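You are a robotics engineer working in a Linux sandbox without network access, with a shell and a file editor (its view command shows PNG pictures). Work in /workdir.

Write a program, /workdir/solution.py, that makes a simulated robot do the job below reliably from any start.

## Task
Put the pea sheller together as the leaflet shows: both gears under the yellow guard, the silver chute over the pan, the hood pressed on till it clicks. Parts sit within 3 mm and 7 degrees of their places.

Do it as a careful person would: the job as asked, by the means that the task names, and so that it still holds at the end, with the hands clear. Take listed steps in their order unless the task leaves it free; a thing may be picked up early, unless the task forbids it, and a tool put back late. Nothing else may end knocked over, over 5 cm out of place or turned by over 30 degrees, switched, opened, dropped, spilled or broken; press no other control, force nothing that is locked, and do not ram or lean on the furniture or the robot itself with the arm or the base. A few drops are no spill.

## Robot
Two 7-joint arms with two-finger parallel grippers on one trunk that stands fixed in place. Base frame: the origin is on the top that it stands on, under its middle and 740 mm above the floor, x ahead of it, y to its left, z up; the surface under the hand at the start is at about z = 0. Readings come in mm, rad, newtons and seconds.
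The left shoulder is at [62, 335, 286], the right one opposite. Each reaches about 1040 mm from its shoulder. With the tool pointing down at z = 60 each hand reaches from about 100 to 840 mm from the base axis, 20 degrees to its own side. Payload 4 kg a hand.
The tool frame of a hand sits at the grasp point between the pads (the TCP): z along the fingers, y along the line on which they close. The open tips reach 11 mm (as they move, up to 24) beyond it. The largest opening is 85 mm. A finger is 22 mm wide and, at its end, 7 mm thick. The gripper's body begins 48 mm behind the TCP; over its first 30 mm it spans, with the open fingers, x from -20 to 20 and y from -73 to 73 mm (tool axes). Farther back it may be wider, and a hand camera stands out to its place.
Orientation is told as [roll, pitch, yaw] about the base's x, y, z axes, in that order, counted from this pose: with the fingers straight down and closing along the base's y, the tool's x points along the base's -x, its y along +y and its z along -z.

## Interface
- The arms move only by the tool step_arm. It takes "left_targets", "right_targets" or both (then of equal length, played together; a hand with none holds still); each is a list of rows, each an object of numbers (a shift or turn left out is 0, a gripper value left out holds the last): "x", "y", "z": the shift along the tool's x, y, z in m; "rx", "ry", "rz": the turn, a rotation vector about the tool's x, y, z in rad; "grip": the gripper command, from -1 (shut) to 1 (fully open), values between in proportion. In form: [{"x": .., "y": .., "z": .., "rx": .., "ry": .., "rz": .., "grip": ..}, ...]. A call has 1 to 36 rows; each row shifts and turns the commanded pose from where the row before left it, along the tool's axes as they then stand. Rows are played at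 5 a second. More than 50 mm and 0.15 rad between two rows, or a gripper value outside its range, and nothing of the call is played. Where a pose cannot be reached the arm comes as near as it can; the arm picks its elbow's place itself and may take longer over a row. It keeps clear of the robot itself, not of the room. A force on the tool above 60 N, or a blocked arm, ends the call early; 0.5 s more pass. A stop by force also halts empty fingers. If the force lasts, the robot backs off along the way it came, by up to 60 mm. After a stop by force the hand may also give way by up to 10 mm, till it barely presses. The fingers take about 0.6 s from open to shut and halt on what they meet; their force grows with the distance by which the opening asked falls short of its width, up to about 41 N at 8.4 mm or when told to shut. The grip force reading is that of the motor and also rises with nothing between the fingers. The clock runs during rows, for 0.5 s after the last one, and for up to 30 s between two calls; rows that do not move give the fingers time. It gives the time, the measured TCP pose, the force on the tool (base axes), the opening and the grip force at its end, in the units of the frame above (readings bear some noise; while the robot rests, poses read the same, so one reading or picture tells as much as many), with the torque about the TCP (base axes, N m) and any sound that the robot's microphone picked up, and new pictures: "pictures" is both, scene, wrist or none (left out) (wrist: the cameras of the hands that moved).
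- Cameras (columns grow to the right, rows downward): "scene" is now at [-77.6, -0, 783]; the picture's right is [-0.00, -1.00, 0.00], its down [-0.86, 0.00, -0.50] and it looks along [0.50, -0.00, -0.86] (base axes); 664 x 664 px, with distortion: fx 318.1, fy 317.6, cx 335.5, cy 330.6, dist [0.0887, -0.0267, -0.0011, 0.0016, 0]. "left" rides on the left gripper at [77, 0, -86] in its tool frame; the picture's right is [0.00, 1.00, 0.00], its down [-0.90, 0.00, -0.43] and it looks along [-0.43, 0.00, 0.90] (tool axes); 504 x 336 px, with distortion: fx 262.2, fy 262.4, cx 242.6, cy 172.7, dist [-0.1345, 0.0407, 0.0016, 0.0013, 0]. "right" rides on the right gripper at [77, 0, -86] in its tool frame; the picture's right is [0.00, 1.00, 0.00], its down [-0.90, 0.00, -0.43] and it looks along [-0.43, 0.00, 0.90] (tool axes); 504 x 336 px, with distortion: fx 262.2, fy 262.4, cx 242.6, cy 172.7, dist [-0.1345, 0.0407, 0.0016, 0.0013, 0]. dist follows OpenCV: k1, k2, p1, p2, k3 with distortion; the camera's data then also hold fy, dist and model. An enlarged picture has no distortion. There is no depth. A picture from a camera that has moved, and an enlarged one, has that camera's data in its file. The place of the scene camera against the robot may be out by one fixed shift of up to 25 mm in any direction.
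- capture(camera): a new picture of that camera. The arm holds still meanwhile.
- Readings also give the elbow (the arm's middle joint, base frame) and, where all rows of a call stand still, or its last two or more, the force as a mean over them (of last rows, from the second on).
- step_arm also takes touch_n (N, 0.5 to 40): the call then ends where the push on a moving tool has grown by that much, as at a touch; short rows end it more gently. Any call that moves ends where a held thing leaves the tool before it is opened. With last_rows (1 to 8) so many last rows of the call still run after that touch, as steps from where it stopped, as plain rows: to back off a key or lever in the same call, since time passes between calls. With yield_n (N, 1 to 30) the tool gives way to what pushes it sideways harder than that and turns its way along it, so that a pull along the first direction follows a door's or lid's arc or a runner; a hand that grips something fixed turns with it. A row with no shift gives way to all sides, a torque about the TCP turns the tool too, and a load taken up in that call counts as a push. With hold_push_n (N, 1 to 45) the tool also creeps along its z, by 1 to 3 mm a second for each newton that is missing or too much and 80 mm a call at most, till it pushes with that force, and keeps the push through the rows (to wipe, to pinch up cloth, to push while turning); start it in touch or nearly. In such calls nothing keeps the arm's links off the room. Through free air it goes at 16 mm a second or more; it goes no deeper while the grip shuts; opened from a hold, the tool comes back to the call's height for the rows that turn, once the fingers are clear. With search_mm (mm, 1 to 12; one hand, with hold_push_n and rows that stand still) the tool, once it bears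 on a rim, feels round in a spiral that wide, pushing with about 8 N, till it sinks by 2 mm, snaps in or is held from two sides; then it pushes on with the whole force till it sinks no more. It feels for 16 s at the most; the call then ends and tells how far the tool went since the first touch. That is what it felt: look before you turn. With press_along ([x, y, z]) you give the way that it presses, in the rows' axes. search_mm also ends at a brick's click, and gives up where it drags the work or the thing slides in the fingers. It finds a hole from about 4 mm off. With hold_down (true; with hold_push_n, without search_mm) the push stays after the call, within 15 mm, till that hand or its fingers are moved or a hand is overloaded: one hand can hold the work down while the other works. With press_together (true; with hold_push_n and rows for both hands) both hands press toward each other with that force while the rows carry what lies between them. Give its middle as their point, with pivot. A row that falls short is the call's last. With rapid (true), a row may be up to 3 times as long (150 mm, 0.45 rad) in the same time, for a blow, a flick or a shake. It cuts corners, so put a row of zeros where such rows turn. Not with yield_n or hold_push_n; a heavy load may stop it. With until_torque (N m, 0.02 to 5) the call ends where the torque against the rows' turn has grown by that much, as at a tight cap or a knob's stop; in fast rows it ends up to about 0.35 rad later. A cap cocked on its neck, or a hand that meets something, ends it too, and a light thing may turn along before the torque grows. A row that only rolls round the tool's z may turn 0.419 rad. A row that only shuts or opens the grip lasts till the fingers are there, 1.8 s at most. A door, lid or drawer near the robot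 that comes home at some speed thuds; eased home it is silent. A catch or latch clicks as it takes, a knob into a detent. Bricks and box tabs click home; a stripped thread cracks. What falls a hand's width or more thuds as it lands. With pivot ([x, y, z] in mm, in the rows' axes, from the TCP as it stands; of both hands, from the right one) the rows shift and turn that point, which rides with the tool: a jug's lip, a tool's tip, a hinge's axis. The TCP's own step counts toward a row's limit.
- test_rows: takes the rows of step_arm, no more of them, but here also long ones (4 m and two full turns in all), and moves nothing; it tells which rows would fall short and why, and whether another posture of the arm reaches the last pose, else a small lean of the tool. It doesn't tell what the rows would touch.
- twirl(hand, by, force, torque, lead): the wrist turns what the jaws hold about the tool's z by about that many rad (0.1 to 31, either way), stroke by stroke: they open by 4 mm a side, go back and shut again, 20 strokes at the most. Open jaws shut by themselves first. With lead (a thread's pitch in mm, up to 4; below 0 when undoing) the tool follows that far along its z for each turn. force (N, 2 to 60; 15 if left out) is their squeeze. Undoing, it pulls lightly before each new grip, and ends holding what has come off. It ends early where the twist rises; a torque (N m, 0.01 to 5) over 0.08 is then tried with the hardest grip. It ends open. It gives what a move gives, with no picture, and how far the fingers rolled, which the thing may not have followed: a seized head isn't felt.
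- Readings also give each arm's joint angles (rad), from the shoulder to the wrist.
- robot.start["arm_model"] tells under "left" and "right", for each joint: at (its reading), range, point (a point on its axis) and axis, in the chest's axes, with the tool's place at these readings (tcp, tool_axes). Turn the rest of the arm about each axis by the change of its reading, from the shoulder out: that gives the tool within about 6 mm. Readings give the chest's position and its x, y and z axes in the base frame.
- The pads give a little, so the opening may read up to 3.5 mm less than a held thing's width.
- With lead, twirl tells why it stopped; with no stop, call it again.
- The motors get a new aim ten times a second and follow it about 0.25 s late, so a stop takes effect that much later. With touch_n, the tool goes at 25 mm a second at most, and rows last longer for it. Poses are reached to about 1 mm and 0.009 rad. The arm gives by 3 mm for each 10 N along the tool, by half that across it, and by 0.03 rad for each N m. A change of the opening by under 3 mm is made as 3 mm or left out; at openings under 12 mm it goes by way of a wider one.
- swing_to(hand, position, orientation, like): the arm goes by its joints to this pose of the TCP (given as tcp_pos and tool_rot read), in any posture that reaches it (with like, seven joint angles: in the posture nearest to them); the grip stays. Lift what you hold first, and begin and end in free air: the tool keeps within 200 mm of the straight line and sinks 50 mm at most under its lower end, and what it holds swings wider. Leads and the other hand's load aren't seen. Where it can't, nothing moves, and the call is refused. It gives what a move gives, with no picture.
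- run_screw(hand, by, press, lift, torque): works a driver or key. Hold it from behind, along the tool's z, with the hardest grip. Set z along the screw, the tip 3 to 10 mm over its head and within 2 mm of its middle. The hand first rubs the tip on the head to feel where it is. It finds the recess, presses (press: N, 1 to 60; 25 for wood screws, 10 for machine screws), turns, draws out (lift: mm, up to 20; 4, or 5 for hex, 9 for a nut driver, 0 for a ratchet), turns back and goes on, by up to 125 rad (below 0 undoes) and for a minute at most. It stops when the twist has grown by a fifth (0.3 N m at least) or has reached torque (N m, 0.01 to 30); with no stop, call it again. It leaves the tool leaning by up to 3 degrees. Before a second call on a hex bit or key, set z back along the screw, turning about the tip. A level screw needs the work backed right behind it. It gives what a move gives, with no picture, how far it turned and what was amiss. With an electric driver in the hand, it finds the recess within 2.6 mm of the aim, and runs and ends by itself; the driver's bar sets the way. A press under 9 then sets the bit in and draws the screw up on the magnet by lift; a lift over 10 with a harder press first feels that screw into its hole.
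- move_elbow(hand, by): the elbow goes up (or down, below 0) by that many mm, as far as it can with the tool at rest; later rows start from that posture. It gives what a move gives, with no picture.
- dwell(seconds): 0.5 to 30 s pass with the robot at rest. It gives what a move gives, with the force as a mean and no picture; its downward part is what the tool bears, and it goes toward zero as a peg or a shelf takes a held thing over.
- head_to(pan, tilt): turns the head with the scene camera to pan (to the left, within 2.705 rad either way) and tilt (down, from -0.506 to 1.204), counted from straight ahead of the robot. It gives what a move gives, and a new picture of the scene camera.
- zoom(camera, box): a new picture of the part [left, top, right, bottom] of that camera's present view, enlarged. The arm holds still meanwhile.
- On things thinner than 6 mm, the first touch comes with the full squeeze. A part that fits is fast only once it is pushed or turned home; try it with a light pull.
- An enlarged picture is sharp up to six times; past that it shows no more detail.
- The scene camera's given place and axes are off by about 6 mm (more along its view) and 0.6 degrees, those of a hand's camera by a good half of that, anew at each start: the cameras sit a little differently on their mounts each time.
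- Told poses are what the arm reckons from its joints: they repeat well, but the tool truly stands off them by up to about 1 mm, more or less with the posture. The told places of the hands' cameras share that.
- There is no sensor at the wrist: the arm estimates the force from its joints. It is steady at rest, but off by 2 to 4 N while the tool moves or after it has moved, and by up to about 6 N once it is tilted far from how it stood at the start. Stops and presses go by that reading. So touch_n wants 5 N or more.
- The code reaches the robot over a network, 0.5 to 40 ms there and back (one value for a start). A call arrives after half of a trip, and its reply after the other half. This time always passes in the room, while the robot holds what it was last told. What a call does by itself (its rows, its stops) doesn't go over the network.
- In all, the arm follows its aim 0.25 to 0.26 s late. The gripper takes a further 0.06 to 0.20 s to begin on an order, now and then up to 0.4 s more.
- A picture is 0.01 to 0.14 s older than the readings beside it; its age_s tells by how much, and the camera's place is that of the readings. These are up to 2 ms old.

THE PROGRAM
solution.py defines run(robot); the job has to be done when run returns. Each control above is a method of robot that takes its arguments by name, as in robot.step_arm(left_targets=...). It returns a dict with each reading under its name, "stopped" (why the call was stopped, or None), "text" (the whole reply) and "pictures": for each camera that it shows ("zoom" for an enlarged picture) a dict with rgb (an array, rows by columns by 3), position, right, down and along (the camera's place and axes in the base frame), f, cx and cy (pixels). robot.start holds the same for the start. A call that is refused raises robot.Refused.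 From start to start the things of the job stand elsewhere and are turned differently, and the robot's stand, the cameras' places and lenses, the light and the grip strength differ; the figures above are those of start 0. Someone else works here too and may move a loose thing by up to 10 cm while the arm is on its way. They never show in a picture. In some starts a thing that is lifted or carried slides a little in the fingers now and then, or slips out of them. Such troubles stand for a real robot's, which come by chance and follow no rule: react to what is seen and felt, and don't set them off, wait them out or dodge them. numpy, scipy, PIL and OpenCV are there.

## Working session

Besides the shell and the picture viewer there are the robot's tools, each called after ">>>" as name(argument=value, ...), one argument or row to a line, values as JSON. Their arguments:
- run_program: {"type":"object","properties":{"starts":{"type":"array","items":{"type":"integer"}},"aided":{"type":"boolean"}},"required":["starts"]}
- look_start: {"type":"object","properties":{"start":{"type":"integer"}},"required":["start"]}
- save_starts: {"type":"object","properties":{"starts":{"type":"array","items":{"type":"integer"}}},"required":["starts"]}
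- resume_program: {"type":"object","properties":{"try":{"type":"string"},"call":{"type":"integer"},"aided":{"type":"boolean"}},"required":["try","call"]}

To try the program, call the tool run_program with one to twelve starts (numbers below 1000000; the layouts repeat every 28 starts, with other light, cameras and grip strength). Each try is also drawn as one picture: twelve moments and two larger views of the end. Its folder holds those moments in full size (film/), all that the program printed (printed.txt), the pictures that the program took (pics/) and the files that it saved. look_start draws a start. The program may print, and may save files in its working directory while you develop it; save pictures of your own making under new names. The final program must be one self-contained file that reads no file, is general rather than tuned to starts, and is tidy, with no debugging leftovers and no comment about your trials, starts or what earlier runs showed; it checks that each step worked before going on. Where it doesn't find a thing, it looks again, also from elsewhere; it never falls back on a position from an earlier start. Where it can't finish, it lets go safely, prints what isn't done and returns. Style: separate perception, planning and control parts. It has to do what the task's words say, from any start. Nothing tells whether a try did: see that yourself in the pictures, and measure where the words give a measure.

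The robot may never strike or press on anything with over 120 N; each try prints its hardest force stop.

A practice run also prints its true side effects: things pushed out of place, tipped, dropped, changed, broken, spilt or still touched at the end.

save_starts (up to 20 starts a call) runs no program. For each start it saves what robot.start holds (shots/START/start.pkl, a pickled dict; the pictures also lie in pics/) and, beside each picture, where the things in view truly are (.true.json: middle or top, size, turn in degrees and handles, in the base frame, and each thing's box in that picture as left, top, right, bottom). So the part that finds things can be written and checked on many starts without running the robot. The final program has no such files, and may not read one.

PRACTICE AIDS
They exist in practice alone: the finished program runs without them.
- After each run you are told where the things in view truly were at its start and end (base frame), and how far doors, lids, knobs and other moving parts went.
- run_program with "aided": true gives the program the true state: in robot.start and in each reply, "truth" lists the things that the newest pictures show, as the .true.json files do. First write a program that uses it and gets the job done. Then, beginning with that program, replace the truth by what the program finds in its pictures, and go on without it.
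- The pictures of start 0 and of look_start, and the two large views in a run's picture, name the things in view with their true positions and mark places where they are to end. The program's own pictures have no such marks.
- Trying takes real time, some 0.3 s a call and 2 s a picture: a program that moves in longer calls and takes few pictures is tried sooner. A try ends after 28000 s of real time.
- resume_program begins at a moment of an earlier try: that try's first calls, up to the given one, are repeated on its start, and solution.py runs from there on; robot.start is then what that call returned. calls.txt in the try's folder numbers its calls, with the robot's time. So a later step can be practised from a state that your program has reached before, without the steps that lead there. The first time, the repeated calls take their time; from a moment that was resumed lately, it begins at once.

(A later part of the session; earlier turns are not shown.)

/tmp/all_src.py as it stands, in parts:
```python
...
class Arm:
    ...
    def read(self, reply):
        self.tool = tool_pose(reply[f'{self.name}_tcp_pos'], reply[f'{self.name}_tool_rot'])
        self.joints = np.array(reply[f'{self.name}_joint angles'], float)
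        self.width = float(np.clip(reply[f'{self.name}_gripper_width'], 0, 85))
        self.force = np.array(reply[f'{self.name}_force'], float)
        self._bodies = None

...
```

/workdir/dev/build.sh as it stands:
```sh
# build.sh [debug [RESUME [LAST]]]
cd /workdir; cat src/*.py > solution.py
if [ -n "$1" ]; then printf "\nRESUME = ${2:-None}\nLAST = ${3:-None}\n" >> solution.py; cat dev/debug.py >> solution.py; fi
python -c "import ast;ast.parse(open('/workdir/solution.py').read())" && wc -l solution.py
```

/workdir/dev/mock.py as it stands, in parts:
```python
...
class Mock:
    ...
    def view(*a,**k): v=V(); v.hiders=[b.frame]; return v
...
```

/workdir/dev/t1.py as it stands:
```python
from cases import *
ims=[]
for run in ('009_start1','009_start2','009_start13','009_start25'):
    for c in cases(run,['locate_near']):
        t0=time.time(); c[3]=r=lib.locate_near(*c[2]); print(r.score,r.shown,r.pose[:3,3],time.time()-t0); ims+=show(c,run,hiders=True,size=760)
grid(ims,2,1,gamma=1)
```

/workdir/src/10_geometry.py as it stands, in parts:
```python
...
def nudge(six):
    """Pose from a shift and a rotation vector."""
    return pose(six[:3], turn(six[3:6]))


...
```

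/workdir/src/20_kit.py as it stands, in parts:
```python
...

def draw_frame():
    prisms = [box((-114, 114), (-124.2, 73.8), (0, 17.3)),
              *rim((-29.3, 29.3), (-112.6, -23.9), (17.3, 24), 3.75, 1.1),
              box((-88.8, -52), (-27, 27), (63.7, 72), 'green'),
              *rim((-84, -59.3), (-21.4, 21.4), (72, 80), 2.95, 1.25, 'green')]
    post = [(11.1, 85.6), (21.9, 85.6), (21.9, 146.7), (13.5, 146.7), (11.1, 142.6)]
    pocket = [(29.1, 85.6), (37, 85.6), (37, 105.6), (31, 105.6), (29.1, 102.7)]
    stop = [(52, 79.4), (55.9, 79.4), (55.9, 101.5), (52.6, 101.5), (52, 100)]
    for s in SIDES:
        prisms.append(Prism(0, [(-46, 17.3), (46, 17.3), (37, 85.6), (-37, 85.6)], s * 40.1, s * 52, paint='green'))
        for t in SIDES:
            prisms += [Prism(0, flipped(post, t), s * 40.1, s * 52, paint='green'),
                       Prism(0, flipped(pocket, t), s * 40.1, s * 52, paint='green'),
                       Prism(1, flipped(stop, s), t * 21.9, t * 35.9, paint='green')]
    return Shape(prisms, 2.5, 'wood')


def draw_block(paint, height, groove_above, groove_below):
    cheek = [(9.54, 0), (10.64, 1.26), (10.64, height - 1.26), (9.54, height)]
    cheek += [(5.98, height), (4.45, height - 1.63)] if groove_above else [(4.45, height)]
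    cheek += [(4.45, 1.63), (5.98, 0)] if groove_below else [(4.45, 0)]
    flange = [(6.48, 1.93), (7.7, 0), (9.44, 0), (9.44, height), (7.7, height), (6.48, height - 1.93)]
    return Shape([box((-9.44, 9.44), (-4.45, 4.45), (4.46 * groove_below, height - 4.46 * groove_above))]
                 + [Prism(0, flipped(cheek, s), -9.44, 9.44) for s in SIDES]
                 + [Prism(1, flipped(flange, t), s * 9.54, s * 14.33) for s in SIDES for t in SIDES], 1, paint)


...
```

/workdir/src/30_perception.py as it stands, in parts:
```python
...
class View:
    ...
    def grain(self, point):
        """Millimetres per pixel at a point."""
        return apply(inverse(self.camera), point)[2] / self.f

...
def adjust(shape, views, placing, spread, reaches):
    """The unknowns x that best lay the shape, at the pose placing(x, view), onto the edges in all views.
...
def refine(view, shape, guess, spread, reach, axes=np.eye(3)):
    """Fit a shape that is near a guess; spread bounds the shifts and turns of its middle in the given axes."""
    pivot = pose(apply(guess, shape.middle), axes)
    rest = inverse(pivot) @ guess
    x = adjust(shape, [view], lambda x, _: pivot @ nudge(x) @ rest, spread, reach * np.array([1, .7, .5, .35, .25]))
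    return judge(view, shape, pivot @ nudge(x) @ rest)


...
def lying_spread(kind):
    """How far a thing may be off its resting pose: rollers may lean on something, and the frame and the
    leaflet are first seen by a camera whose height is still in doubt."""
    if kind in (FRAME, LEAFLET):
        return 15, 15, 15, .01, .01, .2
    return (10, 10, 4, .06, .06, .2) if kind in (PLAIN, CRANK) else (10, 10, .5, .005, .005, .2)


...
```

View /workdir/view/a.png

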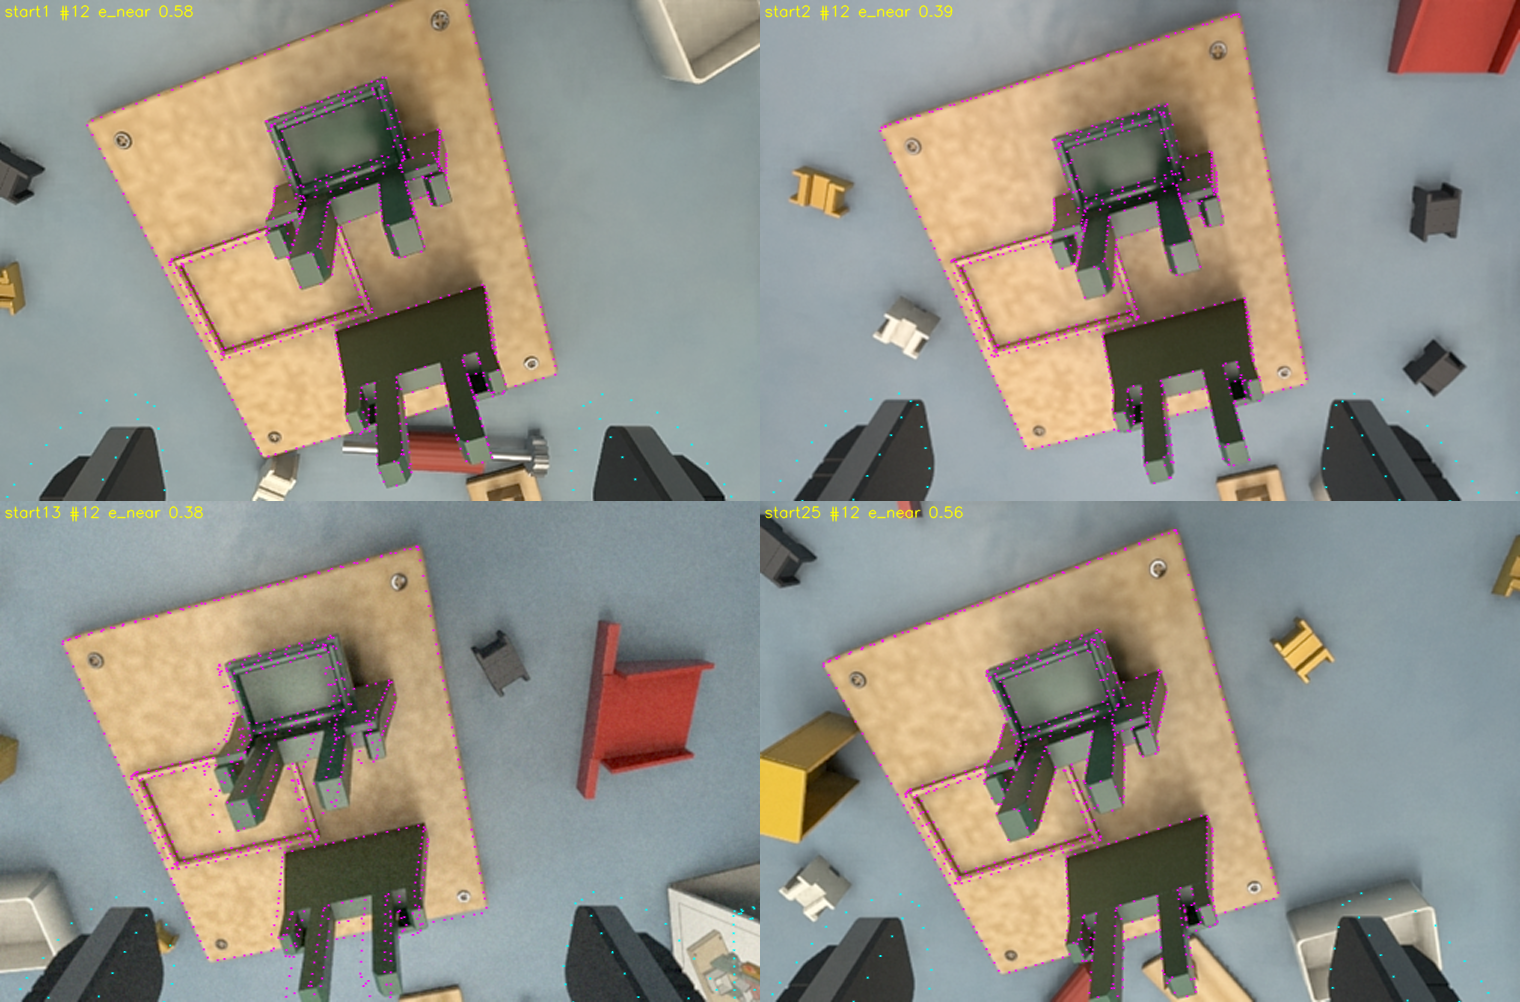

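```bash
cd /workdir/dev && python - <<'E'
p='../src/30_perception.py'; s=open(p).read()
s=s.replace("""    x = adjust(shape, [view], lambda x, _: pivot @ nudge(x) @ rest, spread, reach * np.array([1, .7, .5, .35, .25]))
""","""    finest = np.clip(2.5 * view.grain(pivot[:3, 3]), .5, reach)
    x = adjust(shape, [view], lambda x, _: pivot @ nudge(x) @ rest, spread, np.geomspace(reach, finest, 6))
""")
s=s.replace("return 15, 15, 15, .01, .01, .2","return 15, 15, 15, .0003, .0003, .2")
open(p,'w').write(s)
p='../src/20_kit.py'; s=open(p).read()
i,j=s.index("def draw_frame"),s.index("def draw_block")
s=s[:i]+s[i:j].replace("'green'","'shade'")+s[j:]
open(p,'w').write(s)
E
python t1.py; sh build.sh debug
```

```text
0.7537479513024309 0.9905660377358491 [391.75 -28.43   6.99] 0.5542929172515869
0.7882842977817879 1.0 [441.97 -29.83  -4.18] 0.6717195510864258
0.7388157678883149 0.9962121212121212 [439.83 -31.21   2.23] 0.19885540008544922
0.7304380672289724 0.9924385633270322 [389.04 -30.84   2.69] 0.22226262092590332
2025 solution.py
```

>>> run_program(
  starts=[1,2,13,25],
  aided=true,
)

```text
start 1: the program ran to its end; ended at 220 s after 175 calls; force stops 0; side effects: none; picture: runs/010_start1/film.png
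truly, at the start (base frame, mm): pea pan middle [307.0, 151.0, 17.0], turned -75.0 degrees; bronze bearing middle [342.0, -256.0, 7.0], turned -114.0 degrees; bronze bearing middle [132.0, -28.0, 7.0], turned -97.0 degrees; nylon bearing middle [228.0, -53.0, 13.0], turned -55.0 degrees; nylon bearing middle [525.0, -154.0, 13.0], turned 42.0 degrees; pressure block middle [139.0, -80.0, 10.0], turned -132.0 degrees; pressure block middle [284.0, -212.0, 10.0], turned -53.0 degrees; crank roller middle [675.0, -226.0, 11.0], turned 9.0 degrees; plain roller middle [543.0, -40.0, 13.0], turned -113.0 degrees; feed chute middle [62.0, -175.0, 23.0], turned -11.0 degrees; hull chute middle [28.0, 128.0, 18.0], turned 117.0 degrees; gear guard middle [196.0, 30.0, 38.0], turned 116.0 degrees; roller hood middle [851.0, -21.0, 16.0], turned 87.0 degrees; leaflet middle [621.0, 311.0, 133.0], turned 4.0 degrees
truly, at the end (base frame, mm): pea pan middle [390.0, -98.0, 35.0], turned 0.0 degrees; bronze bearing middle [344.0, -30.0, 93.0], turned 180.0 degrees; nylon bearing middle [344.0, -30.0, 113.0], turned 0.0 degrees; nylon bearing middle [525.0, -154.0, 13.0], turned 42.0 degrees; pressure block middle [139.0, -80.0, 10.0], turned -132.0 degrees; pressure block middle [284.0, -212.0, 10.0], turned -53.0 degrees; crank roller middle [408.0, -30.0, 74.0], turned 0.0 degrees; plain roller middle [543.0, -40.0, 13.0], turned -113.0 degrees; feed chute middle [62.0, -175.0, 23.0], turned -11.0 degrees; hull chute middle [28.0, 128.0, 18.0], turned 117.0 degrees; gear guard middle [196.0, 30.0, 38.0], turned 116.0 degrees; roller hood middle [851.0, -21.0, 16.0], turned 87.0 degrees
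101 pea pan: set [ 0.5  1.1 -0.6]
128 bronze bearing: set [0.6 0.3 0.9]
155 bronze bearing: set [-0.2 -0.7  1. ]
187 crank roller: set [ 1.3 -0.1  2.6]
208 nylon bearing: set [-0.9 -0.   1.1]
216 Setback: the left hand fell short of where it was sent.
220 Not finished: the left hand fell short of where it was sent.

start 2: the program ran to its end; ended at 176 s after 85 calls; force stops 0; side effects: none; picture: runs/010_start2/film.png
truly, at the start (base frame, mm): pea pan middle [666.0, 82.0, 17.0], turned -43.0 degrees; bronze bearing middle [350.0, -207.0, 7.0], turned 143.0 degrees; bronze bearing middle [236.0, 149.0, 7.0], turned -89.0 degrees; nylon bearing middle [443.0, -194.0, 13.0], turned -50.0 degrees; nylon bearing middle [323.0, -278.0, 13.0], turned -57.0 degrees; pressure block middle [571.0, 128.0, 10.0], turned 40.0 degrees; pressure block middle [461.0, 135.0, 10.0], turned 82.0 degrees; crank roller middle [791.0, -118.0, 11.0], turned 0.0 degrees; plain roller middle [741.0, -213.0, 13.0], turned 173.0 degrees; feed chute middle [151.0, -24.0, 23.0], turned -97.0 degrees; hull chute middle [355.0, 154.0, 18.0], turned -106.0 degrees; gear guard middle [24.0, 102.0, 38.0], turned -172.0 degrees; roller hood middle [832.0, 9.0, 16.0], turned -57.0 degrees; leaflet middle [712.0, 303.0, 133.0], turned 5.0 degrees
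truly, at the end (base frame, mm): pea pan middle [666.0, 82.0, 17.0], turned -43.0 degrees; bronze bearing middle [350.0, -207.0, 7.0], turned 143.0 degrees; bronze bearing middle [236.0, 149.0, 7.0], turned -89.0 degrees; nylon bearing middle [443.0, -194.0, 13.0], turned -50.0 degrees; nylon bearing middle [323.0, -278.0, 13.0], turned -57.0 degrees; pressure block middle [571.0, 128.0, 10.0], turned 40.0 degrees; pressure block middle [461.0, 135.0, 10.0], turned 82.0 degrees; crank roller middle [791.0, -118.0, 11.0], turned 0.0 degrees; plain roller middle [741.0, -213.0, 13.0], turned 173.0 degrees; feed chute middle [151.0, -24.0, 23.0], turned -97.0 degrees; hull chute middle [355.0, 154.0, 18.0], turned -106.0 degrees; gear guard middle [24.0, 102.0, 38.0], turned -172.0 degrees; roller hood middle [832.0, 9.0, 16.0], turned -57.0 degrees
44 Setback: there is no way to take the pea pan.
44 Setback: there is no way to take the pea pan.
44 Setback: there is no way to take the pea pan.
44 Setback: there is no way to take the pea pan.
44 Setback: there is no way to take the pea pan.
44 Setback: there is no way to take the pea pan.
44 Setback: there is no way to take the pea pan.
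44 Setback: there is no way to take the pea pan.
44 Setback: there is no way to take the pea pan.
44 Setback: there is no way to take the pea pan.
44 Not finished: the pea pan could not be set.

start 13: the program ran to its end; ended at 327 s after 275 calls; force stops 0; side effects: none; picture: runs/010_start13/film.png
truly, at the start (base frame, mm): pea pan middle [488.0, -283.0, 17.0], turned -7.0 degrees; bronze bearing middle [48.0, -98.0, 7.0], turned -29.0 degrees; bronze bearing middle [536.0, -193.0, 7.0], turned -155.0 degrees; nylon bearing middle [284.0, -197.0, 13.0], turned 60.0 degrees; nylon bearing middle [157.0, 111.0, 13.0], turned 63.0 degrees; pressure block middle [191.0, 50.0, 10.0], turned 41.0 degrees; pressure block middle [396.0, 76.0, 10.0], turned -70.0 degrees; crank roller middle [778.0, -226.0, 11.0], turned 24.0 degrees; plain roller middle [720.0, 89.0, 13.0], turned -153.0 degrees; feed chute middle [182.0, -276.0, 23.0], turned -1.0 degrees; hull chute middle [444.0, 155.0, 18.0], turned -12.0 degrees; gear guard middle [373.0, -240.0, 38.0], turned -34.0 degrees; roller hood middle [863.0, 22.0, 16.0], turned 139.0 degrees; roller rest middle [690.0, -10.0, 14.0], turned 0.0 degrees; leaflet middle [781.0, 275.0, 133.0], turned 3.0 degrees
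truly, at the end (base frame, mm): pea pan middle [440.0, -98.0, 35.0], turned -1.0 degrees; bronze bearing middle [394.0, -30.0, 93.0], turned -180.0 degrees; nylon bearing middle [394.0, -30.0, 113.0], turned 0.0 degrees; nylon bearing middle [198.0, 71.0, 13.0], turned 51.0 degrees; pressure block middle [190.0, 49.0, 10.0], turned 39.0 degrees; pressure block middle [396.0, 76.0, 10.0], turned -70.0 degrees; crank roller middle [458.0, -30.0, 74.0], turned 0.0 degrees; plain roller middle [720.0, 89.0, 13.0], turned -153.0 degrees; feed chute middle [182.0, -276.0, 23.0], turned -1.0 degrees; hull chute middle [444.0, 155.0, 18.0], turned -12.0 degrees; gear guard middle [373.0, -240.0, 38.0], turned -34.0 degrees; roller hood middle [863.0, 22.0, 16.0], turned 139.0 degrees
90 pea pan: set [1.3 0.5 0.7]
113 bronze bearing: set [ 0.8 -0.7  1.1]
136 Setback: the bronze bearing slipped out of the fingers.
170 bronze bearing: set [-0.7  0.2  0. ]
198 crank roller: set [ 2.9 -0.7  0.4]
210 Setback: the nylon bearing slipped out of the fingers.
246 nylon bearing: set [-0.6 -1.1  0.9]
254 Setback: there is no way to take the nylon bearing.
264 Setback: there is no way to take the nylon bearing.
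264 Setback: there is no way to take the nylon bearing.
264 Setback: there is no way to take the nylon bearing.
264 Setback: there is no way to take the nylon bearing.
264 Setback: there is no way to take the nylon bearing.
264 Setback: there is no way to take the nylon bearing.
264 Setback: there is no way to take the nylon bearing.
264 Setback: there is no way to take the nylon bearing.
264 Setback: there is no way to take the nylon bearing.
264 Not finished: the nylon bearing could not be set.

start 25: the program ran to its end; ended at 43 s after 34 calls; force stops 0; side effects: none; picture: runs/010_start25/film.png
truly, at the start (base frame, mm): pea pan middle [557.0, 88.0, 17.0], turned 0.0 degrees; bronze bearing middle [356.0, 92.0, 7.0], turned -65.0 degrees; bronze bearing middle [354.0, 211.0, 7.0], turned 60.0 degrees; nylon bearing middle [401.0, -238.0, 13.0], turned -75.0 degrees; nylon bearing middle [233.0, 124.0, 13.0], turned 45.0 degrees; pressure block middle [467.0, -230.0, 10.0], turned -111.0 degrees; pressure block middle [219.0, -151.0, 10.0], turned 117.0 degrees; crank roller middle [767.0, -179.0, 11.0], turned 18.0 degrees; plain roller middle [546.0, -119.0, 17.0], turned 128.0 degrees; feed chute middle [54.0, -131.0, 23.0], turned -101.0 degrees; hull chute middle [187.0, -36.0, 18.0], turned -16.0 degrees; gear guard middle [325.0, -179.0, 38.0], turned 53.0 degrees; roller hood middle [830.0, -23.0, 16.0], turned 146.0 degrees; roller rest middle [590.0, -22.0, 14.0], turned 18.0 degrees
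truly, at the end (base frame, mm): pea pan middle [557.0, 88.0, 17.0], turned 0.0 degrees; bronze bearing middle [356.0, 92.0, 7.0], turned -65.0 degrees; bronze bearing middle [354.0, 211.0, 7.0], turned 60.0 degrees; nylon bearing middle [401.0, -238.0, 13.0], turned -75.0 degrees; nylon bearing middle [233.0, 124.0, 13.0], turned 45.0 degrees; pressure block middle [467.0, -230.0, 10.0], turned -111.0 degrees; pressure block middle [219.0, -151.0, 10.0], turned 117.0 degrees; crank roller middle [767.0, -179.0, 11.0], turned 18.0 degrees; plain roller middle [546.0, -119.0, 17.0], turned 128.0 degrees; feed chute middle [54.0, -131.0, 23.0], turned -101.0 degrees; hull chute middle [187.0, -36.0, 18.0], turned -16.0 degrees; gear guard middle [325.0, -179.0, 38.0], turned 53.0 degrees; roller hood middle [830.0, -23.0, 16.0], turned 146.0 degrees
39 Not finished: the right hand's camera could not be checked against the frame.
```

```bash
cd /workdir/runs && cut -c1-210 010_start1/log.txt
```

```text
   3.3 #2      travel left True to [481.59 286.4  521.95] off [ 0.31 -0.4  -0.15] 0.2 w 85.0
   6.4 #4      travel right True to [ 481.81 -286.19  522.06] off [-0.71  0.19  0.64] 0.1 w 85.0
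   6.4 #4   settle right [-0.71  0.22 -1.13  1.07  0.28  1.68  1.36]
  10.0 #5      settle [ 0.05  0.1  -0.06  1.1   0.01  1.65  1.57]
  10.0 #9      overview None
  10.0 #9      discover frame 1/1 [398. -67.  75.] ;
  10.0 #9      discover_leaflet None
  18.5 #11     travel left True to [352.96 -26.29 250.76] off [-0.56  0.69 -0.66] 0.1 w 85.0
  18.5 #12     locate_near frame 0.74 shown 0.99 at [391.75 -53.54  80.51]  moved 16.5
  21.1 #14     travel left True to [396.27 -24.07 257.04] off [0.33 0.07 0.76] 0.3 w 85.0
  25.1 #17     travel left True to [421.33 -33.14 254.66] off [-0.43  0.54 -0.46] 0.2 w 85.0
  25.1 #18     calibrate 3 views 0.79 frame [389.33 -29.69   0.3 ] [-0.03  0.09  0.22] cam [-2.77 -2.55  5.07] [ 0.36  0.18 -0.07]
  28.7 #20     travel left True to [481.59 286.4  521.95] off [-0.39 -0.1   0.35] 0.1 w 85.0
  31.9 #22     travel right True to [343.71 -40.98 250.26] off [-1.31  0.58 -0.16] 0.1 w 85.0
  34.2 #25     travel right True to [393.71 -34.82 256.37] off [ 0.49 -1.28  0.43] 0.4 w 85.0
  36.8 #28     travel right True to [420.07  45.27 237.41] off [-0.37  0.43 -0.41] 0.2 w 85.0
  39.2 #31     travel right True to [418.76 -27.13 254.09] off [0.64 0.63 0.31] 0.1 w 85.0
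  39.2 #32     calibrate 4 views 0.75 frame [388.66 -29.99   0.54] [0.01 0.09 0.15] cam [ 0.67  0.35 -6.88] [ 0.03 -0.08 -0.08]
  43.2 #34     travel right True to [ 481.81 -286.19  522.06] off [ 0.39 -1.11 -0.86] 0.2 w 85.0
  43.2 #34  survey 
  43.2 #38     overview None
  43.2 #38     locate_near frame 0.71 shown 1.00 at [398.33 -66.94  74.73]  moved 15.0
  43.2 #38     discover_leaflet None
  43.2 #38     discover roller rest 1/1 [638. -10.  13.] ;
  43.2 #38     discover hood 1/1 [847. -20.  15.] err [-3.81  1.16 -0.65] yaw -0.0 tilt 0.1/0;
  43.2 #38     discover crank roller 1/1 [ 673. -225.   11.] err [-2.34  0.57  0.49] yaw -0.9 tilt 84.7/87;
  43.2 #38     discover hull chute 1/1 [ 27. 126.  18.] err [-0.78 -1.5  -0.22] yaw 0.5 tilt 0.0/0;
  43.2 #38     discover plain roller 1/1 [542. -40.  11.] err [-0.85 -0.09 -1.58] yaw -0.2 tilt 0.6/26;
  43.2 #38     discover gear guard 1/1 [195.  29.  37.] err [-0.74 -0.96 -0.61] yaw -1.4 tilt 0.2/0;
  43.2 #38     discover bronze bearing 2/2 [132. -29.   7.] err [-0.11 -0.76  0.02] yaw -0.2 tilt 0.0/0; [ 343. -256.    7.] err [ 0.92 -0.47  0.01] yaw -1.0 tilt 0.1/0;
  43.2 #38     discover pea pan 1/1 [305. 150.  17.] err [-1.63 -0.9  -0.09] yaw 0.1 tilt 0.1/0;
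  43.2 #38     discover feed chute 1/1 [  62. -177.   23.] err [ 0.32 -1.81 -0.15] yaw 0.7 tilt 0.1/0;
  43.2 #38     discover nylon bearing 2/2 [227. -54.  14.] err [-0.62 -1.21  0.51] yaw 0.8 tilt 0.0/0; [894. 326.  13.] err [369.47 480.02   0.5 ] yaw -27.5 tilt 0.1/0;
  43.2 #38     discover pressure block 2/2 [ 285. -213.   10.] err [ 0.53 -0.91 -0.08] yaw 2.1 tilt 0.1/0; [139. -82.  10.] err [-0.27 -1.7  -0.06] yaw 0.6 tilt 0.1/0;
  43.2 #38  fit ==== 0 pea pan
  77.2 #41     travel left True to [305.43 150.   123.97] off [ 0.07  0.6  -0.57] 0.3 w 79.1
  77.2 #42     locate_near pea pan 0.77 shown 1.00 at [307.39 150.9   16.33] err [ 0.39 -0.1  -0.67] yaw 0.2 tilt 0.2/0 moved 2.2
  77.2 #43  pick left pea pan final=True pinch 0 lean 0 skew 0.0 open 79
  78.8 #44     travel left True to [307.42 151.04  65.39] off [ 0.08 -0.64  0.01] 0.2 w 79.1
  80.7 #45     feel True off [0.8  0.25 0.61] F [-1.3 -1.1  1.3]
  83.6 #47     travel left True to [308.2 151.2  59.1] off [-0.3 -0.3  0. ] 0.0 w 56.7
  83.6 #47     pick width 56.7/57 q [ 0.45  0.48 -0.23  2.29  0.27  0.38  1.97]
  88.2 #49     travel left True to [389.67 -97.97  74.34] off [-0.67 -0.53 -0.74] 0.5 w 56.7
  88.2 #49  line_up 
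  88.2 #50     locate_held pea pan 0.74 shown 0.94 at [388.5  -98.58  56.78] err [-0.5   0.42 -0.22] yaw -0.3 tilt 0.1/0 slid [ 0.01  0.4  -0.24] [ 0.2  -0.09  0.07]
  88.2 #50     refine frame 0.46 [ 0.29 -0.51  0.3 ] [ 0.04 -0.02 -0.01]
  90.1 #51     travel left True to [390.45 -98.45  64.35] off [-0.25  0.35  0.15] 0.4 w 56.7
  90.8 #52     travel left True to [390.45 -98.45  64.35] off [-0.05  0.55 -0.05] 0.4 w 56.7
  91.5 #53     travel left True to [390.45 -98.45  64.35] off [ 0.05 -0.85  0.05] 0.3 w 56.7
  92.8 #54     feel True off [ 0.65 -0.15  3.65] F [-2.6  0.4  8.3]
  93.9 #55     travel left True to [391.1  -98.6   74.35] off [-0.3  -0.3  -3.55] 0.5 w 56.7
  93.9 #55  line_up 
  93.9 #56     locate_held pea pan 0.67 shown 0.94 at [390.16 -98.77  55.36] err [0.16 1.23 1.36] yaw -0.1 tilt 5.8/4 slid [ 1.67 -0.11 -1.47] [0.48 6.05 0.35]
  93.9 #56     refine frame 0.39 [0.32 0.11 0.29] [ 0.04 -0.03  0.01]
  95.5 #58     travel left True to [390.66 -99.58  72.87] off [-0.46  0.58  0.43] 0.3 w 56.7
  95.5 #59     locate_held pea pan 0.66 shown 0.94 at [389.95 -96.82  57.28] err [-0.05  1.18  0.28] yaw -0.1 tilt 0.1/1 slid [-0.56 -0.47  0.73] [-0.02 -0.32 -0.48]
  95.5 #59     refine frame 0.40 [0.32 0.36 0.15] [-0.02 -0.05  0.03]
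  97.5 #60     travel left True to [390.21 -99.74  63.48] off [-0.11  0.04 -0.38] 0.3 w 56.7
  98.8 #61     feel True off [0.39 0.34 2.02] F [-0.2  0.8  6. ]
  98.8 #61  release 
 101.2 #63     travel left True to [ 390.6 -100.4  110.2] off [0.4 1.1 0.5] 0.0 w 65.1
 101.2 #64     locate_seated pea pan 0.72 shown 0.93 at [390.17 -96.88  34.49] err [ 0.17  1.12 -0.51] yaw 0.0 tilt 1.4/0
 101.2 #64  PRINT pea pan: set [ 0.5  1.1 -0.6]
 101.2 #64  fit ==== 1 bronze bearing
 101.2 #65     test: right hand would fall short: row 7, 8, 9, 10 (row 7: the arm would meet the other arm; short by 65.0 mm and 0.314 rad; no clear posture reaches the la
 101.2 #66     test: right hand would fall short: row 7, 8, 9, 10 (row 7: the arm would meet the other arm; short by 99.0 mm and 0.489 rad; no clear posture reaches the la
 101.2 #67     test: right hand would fall short: row 7, 8, 9, 10 (row 7: the arm would meet the other arm; short by 65.0 mm and 0.314 rad; no clear posture reaches the la
 101.2 #68     test: right hand would fall short: row 7, 8, 9, 10 (row 7: the arm would meet the other arm; short by 99.0 mm and 0.489 rad; no clear posture reaches the la
 101.2 #69     test: right hand would fall short: row 8, 9, 10, 11, 12, 13, 14 (row 8: the arm would meet the other arm; short by 39.0 mm and 0.733 rad; no clear posture r
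 101.2 #70     test: right hand would fall short: row 8, 9, 10, 11, 12, 13, 14 (row 8: the arm would meet the other arm; short by 28.0 mm and 0.506 rad; no clear posture r
 101.2 #71     test: right hand would fall short: row 8, 9, 10, 11, 12, 13, 14 (row 8: the arm would meet the other arm; short by 39.0 mm and 0.733 rad; no clear posture r
 101.2 #72     test: right hand would fall short: row 7, 8, 9, 10, 11, 12, 13, 14 (row 7: the arm would meet the other arm; short by 19.0 mm and 0.349 rad; no clear postur
 101.2 #73     test: right hand would fall short: row 8, 9, 10, 11 (row 8: the arm would meet the other arm; short by 65.0 mm and 0.314 rad; no clear posture reaches the l
 101.2 #74     test: right hand would fall short: row 8, 9, 10, 11 (row 8: the arm would meet the other arm; short by 99.0 mm and 0.489 rad; no clear posture reaches the l
 101.2 #75     test: right hand would fall short: row 8, 9, 10, 11 (row 8: the arm would meet the other arm; short by 65.0 mm and 0.314 rad; no clear posture reaches the l
 101.2 #76     test: right hand would fall short: row 8, 9, 10, 11 (row 8: the arm would meet the other arm; short by 99.0 mm and 0.489 rad; no clear posture reaches the l
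 107.6 #79     travel left True to [ 342.9  -256.32  117.21] off [-0.3  -0.08  0.09] 0.2 w 41.3
 107.6 #80     locate_near bronze bearing 0.95 shown 1.00 at [ 341.76 -255.55    7.32] err [-0.24  0.45  0.32] yaw -0.2 tilt 0.1/0 moved 1.5
 107.6 #81  pick left bronze bearing final=True pinch 0 lean 0 skew 0.0 open 41
 109.2 #82     travel left True to [ 341.76 -255.46   59.52] off [ 0.04 -0.54 -0.02] 0.4 w 41.3
 111.1 #83     feel True off [-0.06 -0.09 -1.22] F [-0.7 -2.   1.6]
 113.5 #85     travel left True to [ 341.6 -255.5   52.3] off [ 0.4  0.5 -0.3] 0.0 w 18.9
 113.5 #85     pick width 18.9/18.9 q [ 1.21  1.05  0.23  0.97 -0.22  1.14 -0.58]
 117.3 #87     travel left True to [343.52 -29.82 188.57] off [ 0.68  0.82 -0.97] 0.3 w 18.9
 117.3 #87  line_up 
 117.3 #88     locate_held bronze bearing 0.92 shown 0.82 at [343.68 -29.99 167.95] err [-0.32  0.01  0.95] yaw 0.3 tilt 1.0/1 slid [ 0.99  0.44 -0.54] [-0.36  0.52 -0.09]
 117.3 #88     refine frame 0.83 [0.31 0.16 0.17] [-0.03 -0.05  0.02]
 119.2 #89     travel left True to [344.   -28.87 178.17] off [ 0.7  -0.63  0.33] 0.2 w 18.9
 119.9 #90     travel left True to [344.   -28.87 178.17] off [-0.4  -0.83  0.23] 0.5 w 18.9
 120.6 #91     travel left True to [344.   -28.87 178.17] off [-0.3   0.47 -0.17] 0.2 w 18.9
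 124.9 #92     feel True off [0.3  0.37 1.13] F [ 2.5 -0.6  3.9]
 124.9 #92  release 
 127.8 #94     travel left True to [344.3 -28.1 207.6] off [-0.3 -0.1  0.1] 0.1 w 26.5
 127.8 #95     locate_seated bronze bearing 0.95 shown 0.46 at [344.1  -29.54  94.28] err [ 0.1  -0.54  1.28] yaw 0.1 tilt 0.4/0
 127.8 #95  PRINT bronze bearing: set [0.6 0.3 0.9]
 127.8 #95  fit ==== 2 bronze bearing
 127.8 #96     test: right hand would fall short: row 8, 9, 10, 11 (row 8: the arm would meet the other arm; short by 80.0 mm and 0.401 rad; another posture of the arm rea
 127.8 #97     test: right hand would fall short: row 8, 9, 10, 11 (row 8: the arm would meet the other arm; short by 66.0 mm and 0.332 rad; another posture of the arm rea
 127.8 #98     test: right hand would fall short: row 8, 9, 10, 11 (row 8: the arm would meet the other arm; short by 96.0 mm and 0.471 rad; another posture of the arm rea
 127.8 #99     test: right hand would fall short: row 8, 9, 10, 11 (row 8: the arm would meet the other arm; short by 66.0 mm and 0.332 rad; another posture of the arm rea
 127.8 #100    test: right hand would fall short: row 3, 4, 5, 6, 7, 8, 9, 10, 11 (row 3: the arm would meet the other arm; short by 155.0 mm and 0.506 rad; another postur
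 127.8 #101    test: right hand would fall short: row 3, 4, 5, 6, 7, 8, 9, 10, 11 (row 3: the arm would meet the other arm; short by 155.0 mm and 0.506 rad; another postur
 127.8 #102    test: right hand would fall short: row 3, 4, 5, 6, 7, 8, 9, 10, 11 (row 3: the arm would meet the other arm; short by 136.0 mm and 0.471 rad; another postur
 127.8 #103    test: right hand would fall short: row 3, 4, 5, 6, 7, 8, 9, 10, 11 (row 3: the arm would meet the other arm; short by 136.0 mm and 0.471 rad; another postur
 127.8 #104    test: right hand would fall short: row 11, 12, 13, 14, 15 (row 11: the arm would meet the robot's body; short by 29.0 mm and 0.436 rad; another posture of t
 127.8 #105    test: right hand would fall short: row 10, 11, 12, 13, 14, 15 (row 10: the arm would meet the other arm; short by 46.0 mm and 0.716 rad; another posture of 
 127.8 #106    test: right hand would fall short: row 11, 12, 13, 14, 15 (row 11: the arm would meet the robot's body; short by 29.0 mm and 0.436 rad; another posture of t
 127.8 #107    test: right hand would fall short: row 10, 11, 12, 13, 14, 15 (row 10: the arm would meet the other arm; short by 46.0 mm and 0.716 rad; another posture of 
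 134.2 #109    travel left True to [152.09 -31.35 117.23] off [ 0.61  0.95 -0.03] 0.5 w 26.5
 134.2 #110    locate_near bronze bearing 0.95 shown 1.00 at [131.65 -27.82   7.27] err [-0.35  0.18  0.27] yaw -0.2 tilt 0.0/0 moved 1.0
 134.2 #111 pick left bronze bearing final=True pinch 0 lean 11 skew 0.0 open 27
 136.3 #112    travel left True to [140.95 -28.98  60.54] off [-0.55  0.08 -0.14] 0.5 w 26.5
 138.2 #113    feel True off [0.42 0.22 0.17] F [-1.3  0.  -0.3]
 140.4 #115    travel left True to [135.4 -28.4  54.2] off [-0.4 -0.3  0.6] 0.0 w 19.2
 140.4 #115    pick width 19.2/18.9 q [ 1.31  0.6   0.13  2.04 -0.41  0.65 -0.73]
 145.0 #117    travel left True to [435.51 -26.22 190.08] off [ 0.29  0.72 -0.68] 0.0 w 19.2
 145.0 #117 line_up 
 145.0 #118    locate_held bronze bearing 0.93 shown 0.82 at [435.19 -27.78 168.13] err [-0.81  0.22  1.13] yaw -0.3 tilt 0.2/1 slid [ 0.82 -0.54 -0.76] [-0.4  -0.12 -0.34]
 145.0 #118    refine frame 0.83 [-0.11 -0.48  0.5 ] [0.03 0.02 0.05]
 147.0 #119    travel left True to [436.14 -27.74 179.98] off [0.46 0.24 0.12] 0.1 w 19.2
 147.7 #120    travel left True to [436.14 -27.74 179.98] off [-0.04  0.34  0.32] 0.1 w 19.2
 152.0 #121    feel True off [-0.14 -0.16  1.52] F [1.  4.3 0.7]
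 152.0 #121 release 
 155.2 #123    travel left True to [435.9 -28.  211.4] off [-0.2 -1.2 -0.9] 0.0 w 26.5
 155.2 #124    locate_seated bronze bearing 0.95 shown 0.32 at [435.26 -30.16  94.2 ] err [-0.74 -0.16  1.2 ] yaw 0.0 tilt 0.7/0
 155.2 #124 PRINT bronze bearing: set [-0.2 -0.7  1. ]
 155.2 #124 fit ==== 3 crank roller
 155.2 #125    test: right hand would fall short: row 8, 9, 10 (row 8: the arm would meet the other arm; short by 88.0 mm and 0.035 rad; no clear posture reaches the last 
 155.2 #126    test: right hand would fall short: row 8, 9, 10 (row 8: the arm would meet the other arm; short by 105.0 mm and 0.035 rad; no clear posture reaches the last
 155.2 #127    test: right hand would fall short: row 8, 9, 10 (row 8: the arm would meet the other arm; short by 86.0 mm and 0.035 rad; no clear posture reaches the last 
 155.2 #128    test: right hand would fall short: row 8, 9, 10 (row 8: the arm would meet the other arm; short by 105.0 mm and 0.035 rad; no clear posture reaches the last
 155.2 #129    test: right hand would fall short: row 18, 19, 20, 21 (row 18: the arm would meet the other arm; short by 33.0 mm and 0.576 rad; no clear posture reaches th
 155.2 #130    test: right hand would fall short: row 17, 18, 19, 20, 21 (row 17: the arm would meet the other arm; short by 21.0 mm and 0.367 rad; no clear posture reache
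 155.2 #131    test: right hand would fall short: row 18, 19, 20, 21 (row 18: the arm would meet the other arm; short by 29.0 mm and 0.506 rad; no clear posture reaches th
 155.2 #132    test: right hand would fall short: row 17, 18, 19, 20, 21 (row 17: the arm would meet the other arm; short by 21.0 mm and 0.384 rad; no clear posture reache
 163.7 #135    travel left True to [481.59 286.4  521.95] off [-1.39  0.4   0.75] 0.4 w 26.5
 168.3 #137    travel right True to [ 640.56 -244.81  119.56] off [ 0.04 -1.19  0.14] 0.4 w 48.1
 168.3 #138    locate_near crank roller 0.58 shown 1.00 at [ 672.65 -225.96   10.95] err [-2.35  0.04 -0.05] yaw 0.3 tilt 86.1/87 moved 1.4
 168.3 #139 pick right crank roller final=True pinch 0 lean 4 skew 0.0 open 48
 170.6 #140    travel right True to [ 662.45 -249.21   60.8 ] off [-0.05  0.71  0.2 ] 0.2 w 48.3
 172.5 #141    feel True off [-0.35 -0.05 -0.38] F [-1.2 -0.9  0.6]
 174.9 #143    travel right True to [ 662.1 -251.4   54.2] off [-0.1 -0.1 -0.2] 0.0 w 25.1
 174.9 #143    pick width 25.1/26 q [ 0.29  0.97  0.28  1.17 -0.19  1.05  0.13]
 178.7 #145    travel right True to [389.52 -29.64 181.3 ] off [-0.12 -0.36  0.  ] 0.2 w 25.1
 178.7 #145 line_up 
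 178.7 #146    locate_held crank roller 0.76 shown 0.73 at [403.39  -5.41 164.2 ] err [-3.61 -0.41 -0.8 ] yaw 0.2 tilt 89.6/90 slid [-0.75  0.01  1.43] [-0.32  2.1   0.23]
 178.7 #146    refine frame 0.84 [-0.4  -0.36  0.15] [ 0.05 -0.04 -0.03]
 180.5 #147    travel right True to [390.44 -30.04 172.84] off [-0.24  0.04 -0.34] 0.3 w 25.1
 184.4 #148    feel True off [-0.24  0.14  1.06] F [-2.1 -0.3 -0.5]
 184.4 #148 release 
 187.0 #150    travel right True to [390.3 -29.8 202.9] off [0.  0.2 0.6] 0.0 w 34.3
 187.0 #151    locate_seated crank roller 0.62 shown 0.93 at [406.18 -31.31  78.18] err [-0.82  1.69  3.18] yaw -0.4 tilt 3.5/8
 187.0 #151 PRINT crank roller: set [ 1.3 -0.1  2.6]
 187.0 #151 fit ==== 4 nylon bearing
 190.8 #154    travel right True to [227.37 -54.19 129.01] off [-0.47 -0.21  0.49] 0.4 w 41.3
 190.8 #155    locate_near nylon bearing 0.91 shown 1.00 at [226.7  -53.78  13.92] err [-1.3  -0.78  0.92] yaw -0.3 tilt 0.1/0 moved 0.9
 190.8 #156 pick right nylon bearing final=True pinch 0 lean 0 skew 0.0 open 41
 192.4 #157    travel right True to [226.74 -53.73  71.42] off [ 0.26 -0.57 -0.52] 0.2 w 41.3
 194.3 #158    feel True off [0.28 0.76 0.38] F [-2.2 -0.6 -0.1]
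 196.7 #160    travel right True to [226.9 -53.   64.7] off [-0.1  0.3 -0.1] 0.0 w 18.9
 196.7 #160    pick width 18.9/18.9 q [ 1.09  0.47  0.09  2.24 -0.09  0.43 -0.32]
 200.5 #162    travel right True to [343.56 -29.8  200.37] off [-0.16 -0.8  -0.17] 0.3 w 18.9
 200.5 #162 line_up 
 200.5 #163    locate_held nylon bearing 0.88 shown 0.84 at [342.99 -30.77 174.81] err [-1.01  0.23  0.81] yaw 0.2 tilt 0.3/0 slid [-0.18 -0.37 -0.11] [-0.2   0.16 -0.19]
 200.5 #163    refine frame 0.82 [-0.75 -0.44  0.31] [ 0.02  0.   -0.01]
 202.2 #164    travel right True to [343.31 -29.99 190.58] off [-0.01  0.09 -0.18] 0.4 w 18.9
 205.8 #165    feel True off [0.19 0.09 1.02] F [-0.7  0.5  3.4]
 205.8 #165 release 
 208.4 #167    travel right True to [343.3 -30.2 220.2] off [-0.4  0.  -0.2] 0.0 w 26.5
 208.4 #168    locate_seated nylon bearing 0.92 shown 0.66 at [342.64 -29.85 115.02] err [-1.36  0.15  2.02] yaw -0.0 tilt 0.8/0
 208.4 #168 PRINT nylon bearing: set [-0.9 -0.   1.1]
 208.4 #168 fit ==== 5 nylon bearing
 211.4 #171    travel right True to [ 481.81 -286.19  522.06] off [0.49 0.19 1.24] 0.2 w 26.5
 216.5 #173    STOP stopped in row 16 (left hand): the arm was blocked (hand on something outside); the commanded pose is now the measured one [('left_force', [-1.7, -5.0, 0.0])]
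 216.5 #173    EXTRA {'stops so far': 1, 'stopped in row 16 (left hand)': 'the arm was blocked (hand on something outside); the commanded pose is now the measured one'}
 216.5 #173    travel left False to [838.1  311.25 108.09] off [  5.4  -21.35  26.61] 2.7 w 50.8
 216.5 #173 PRINT Setback: the left hand fell short of where it was sent.
 216.5 #173 recover 
 216.5 #173 survey 
 219.8 #175    EXTRA {'stops so far': 1}
 219.8 #175    travel left False to [481.59 286.4  521.95] off [-1.99  7.6  -0.45] 0.9 w 50.5
 219.8 #175 PRINT Not finished: the left hand fell short of where it was sent.
 219.8 #175 END cpu 57
```

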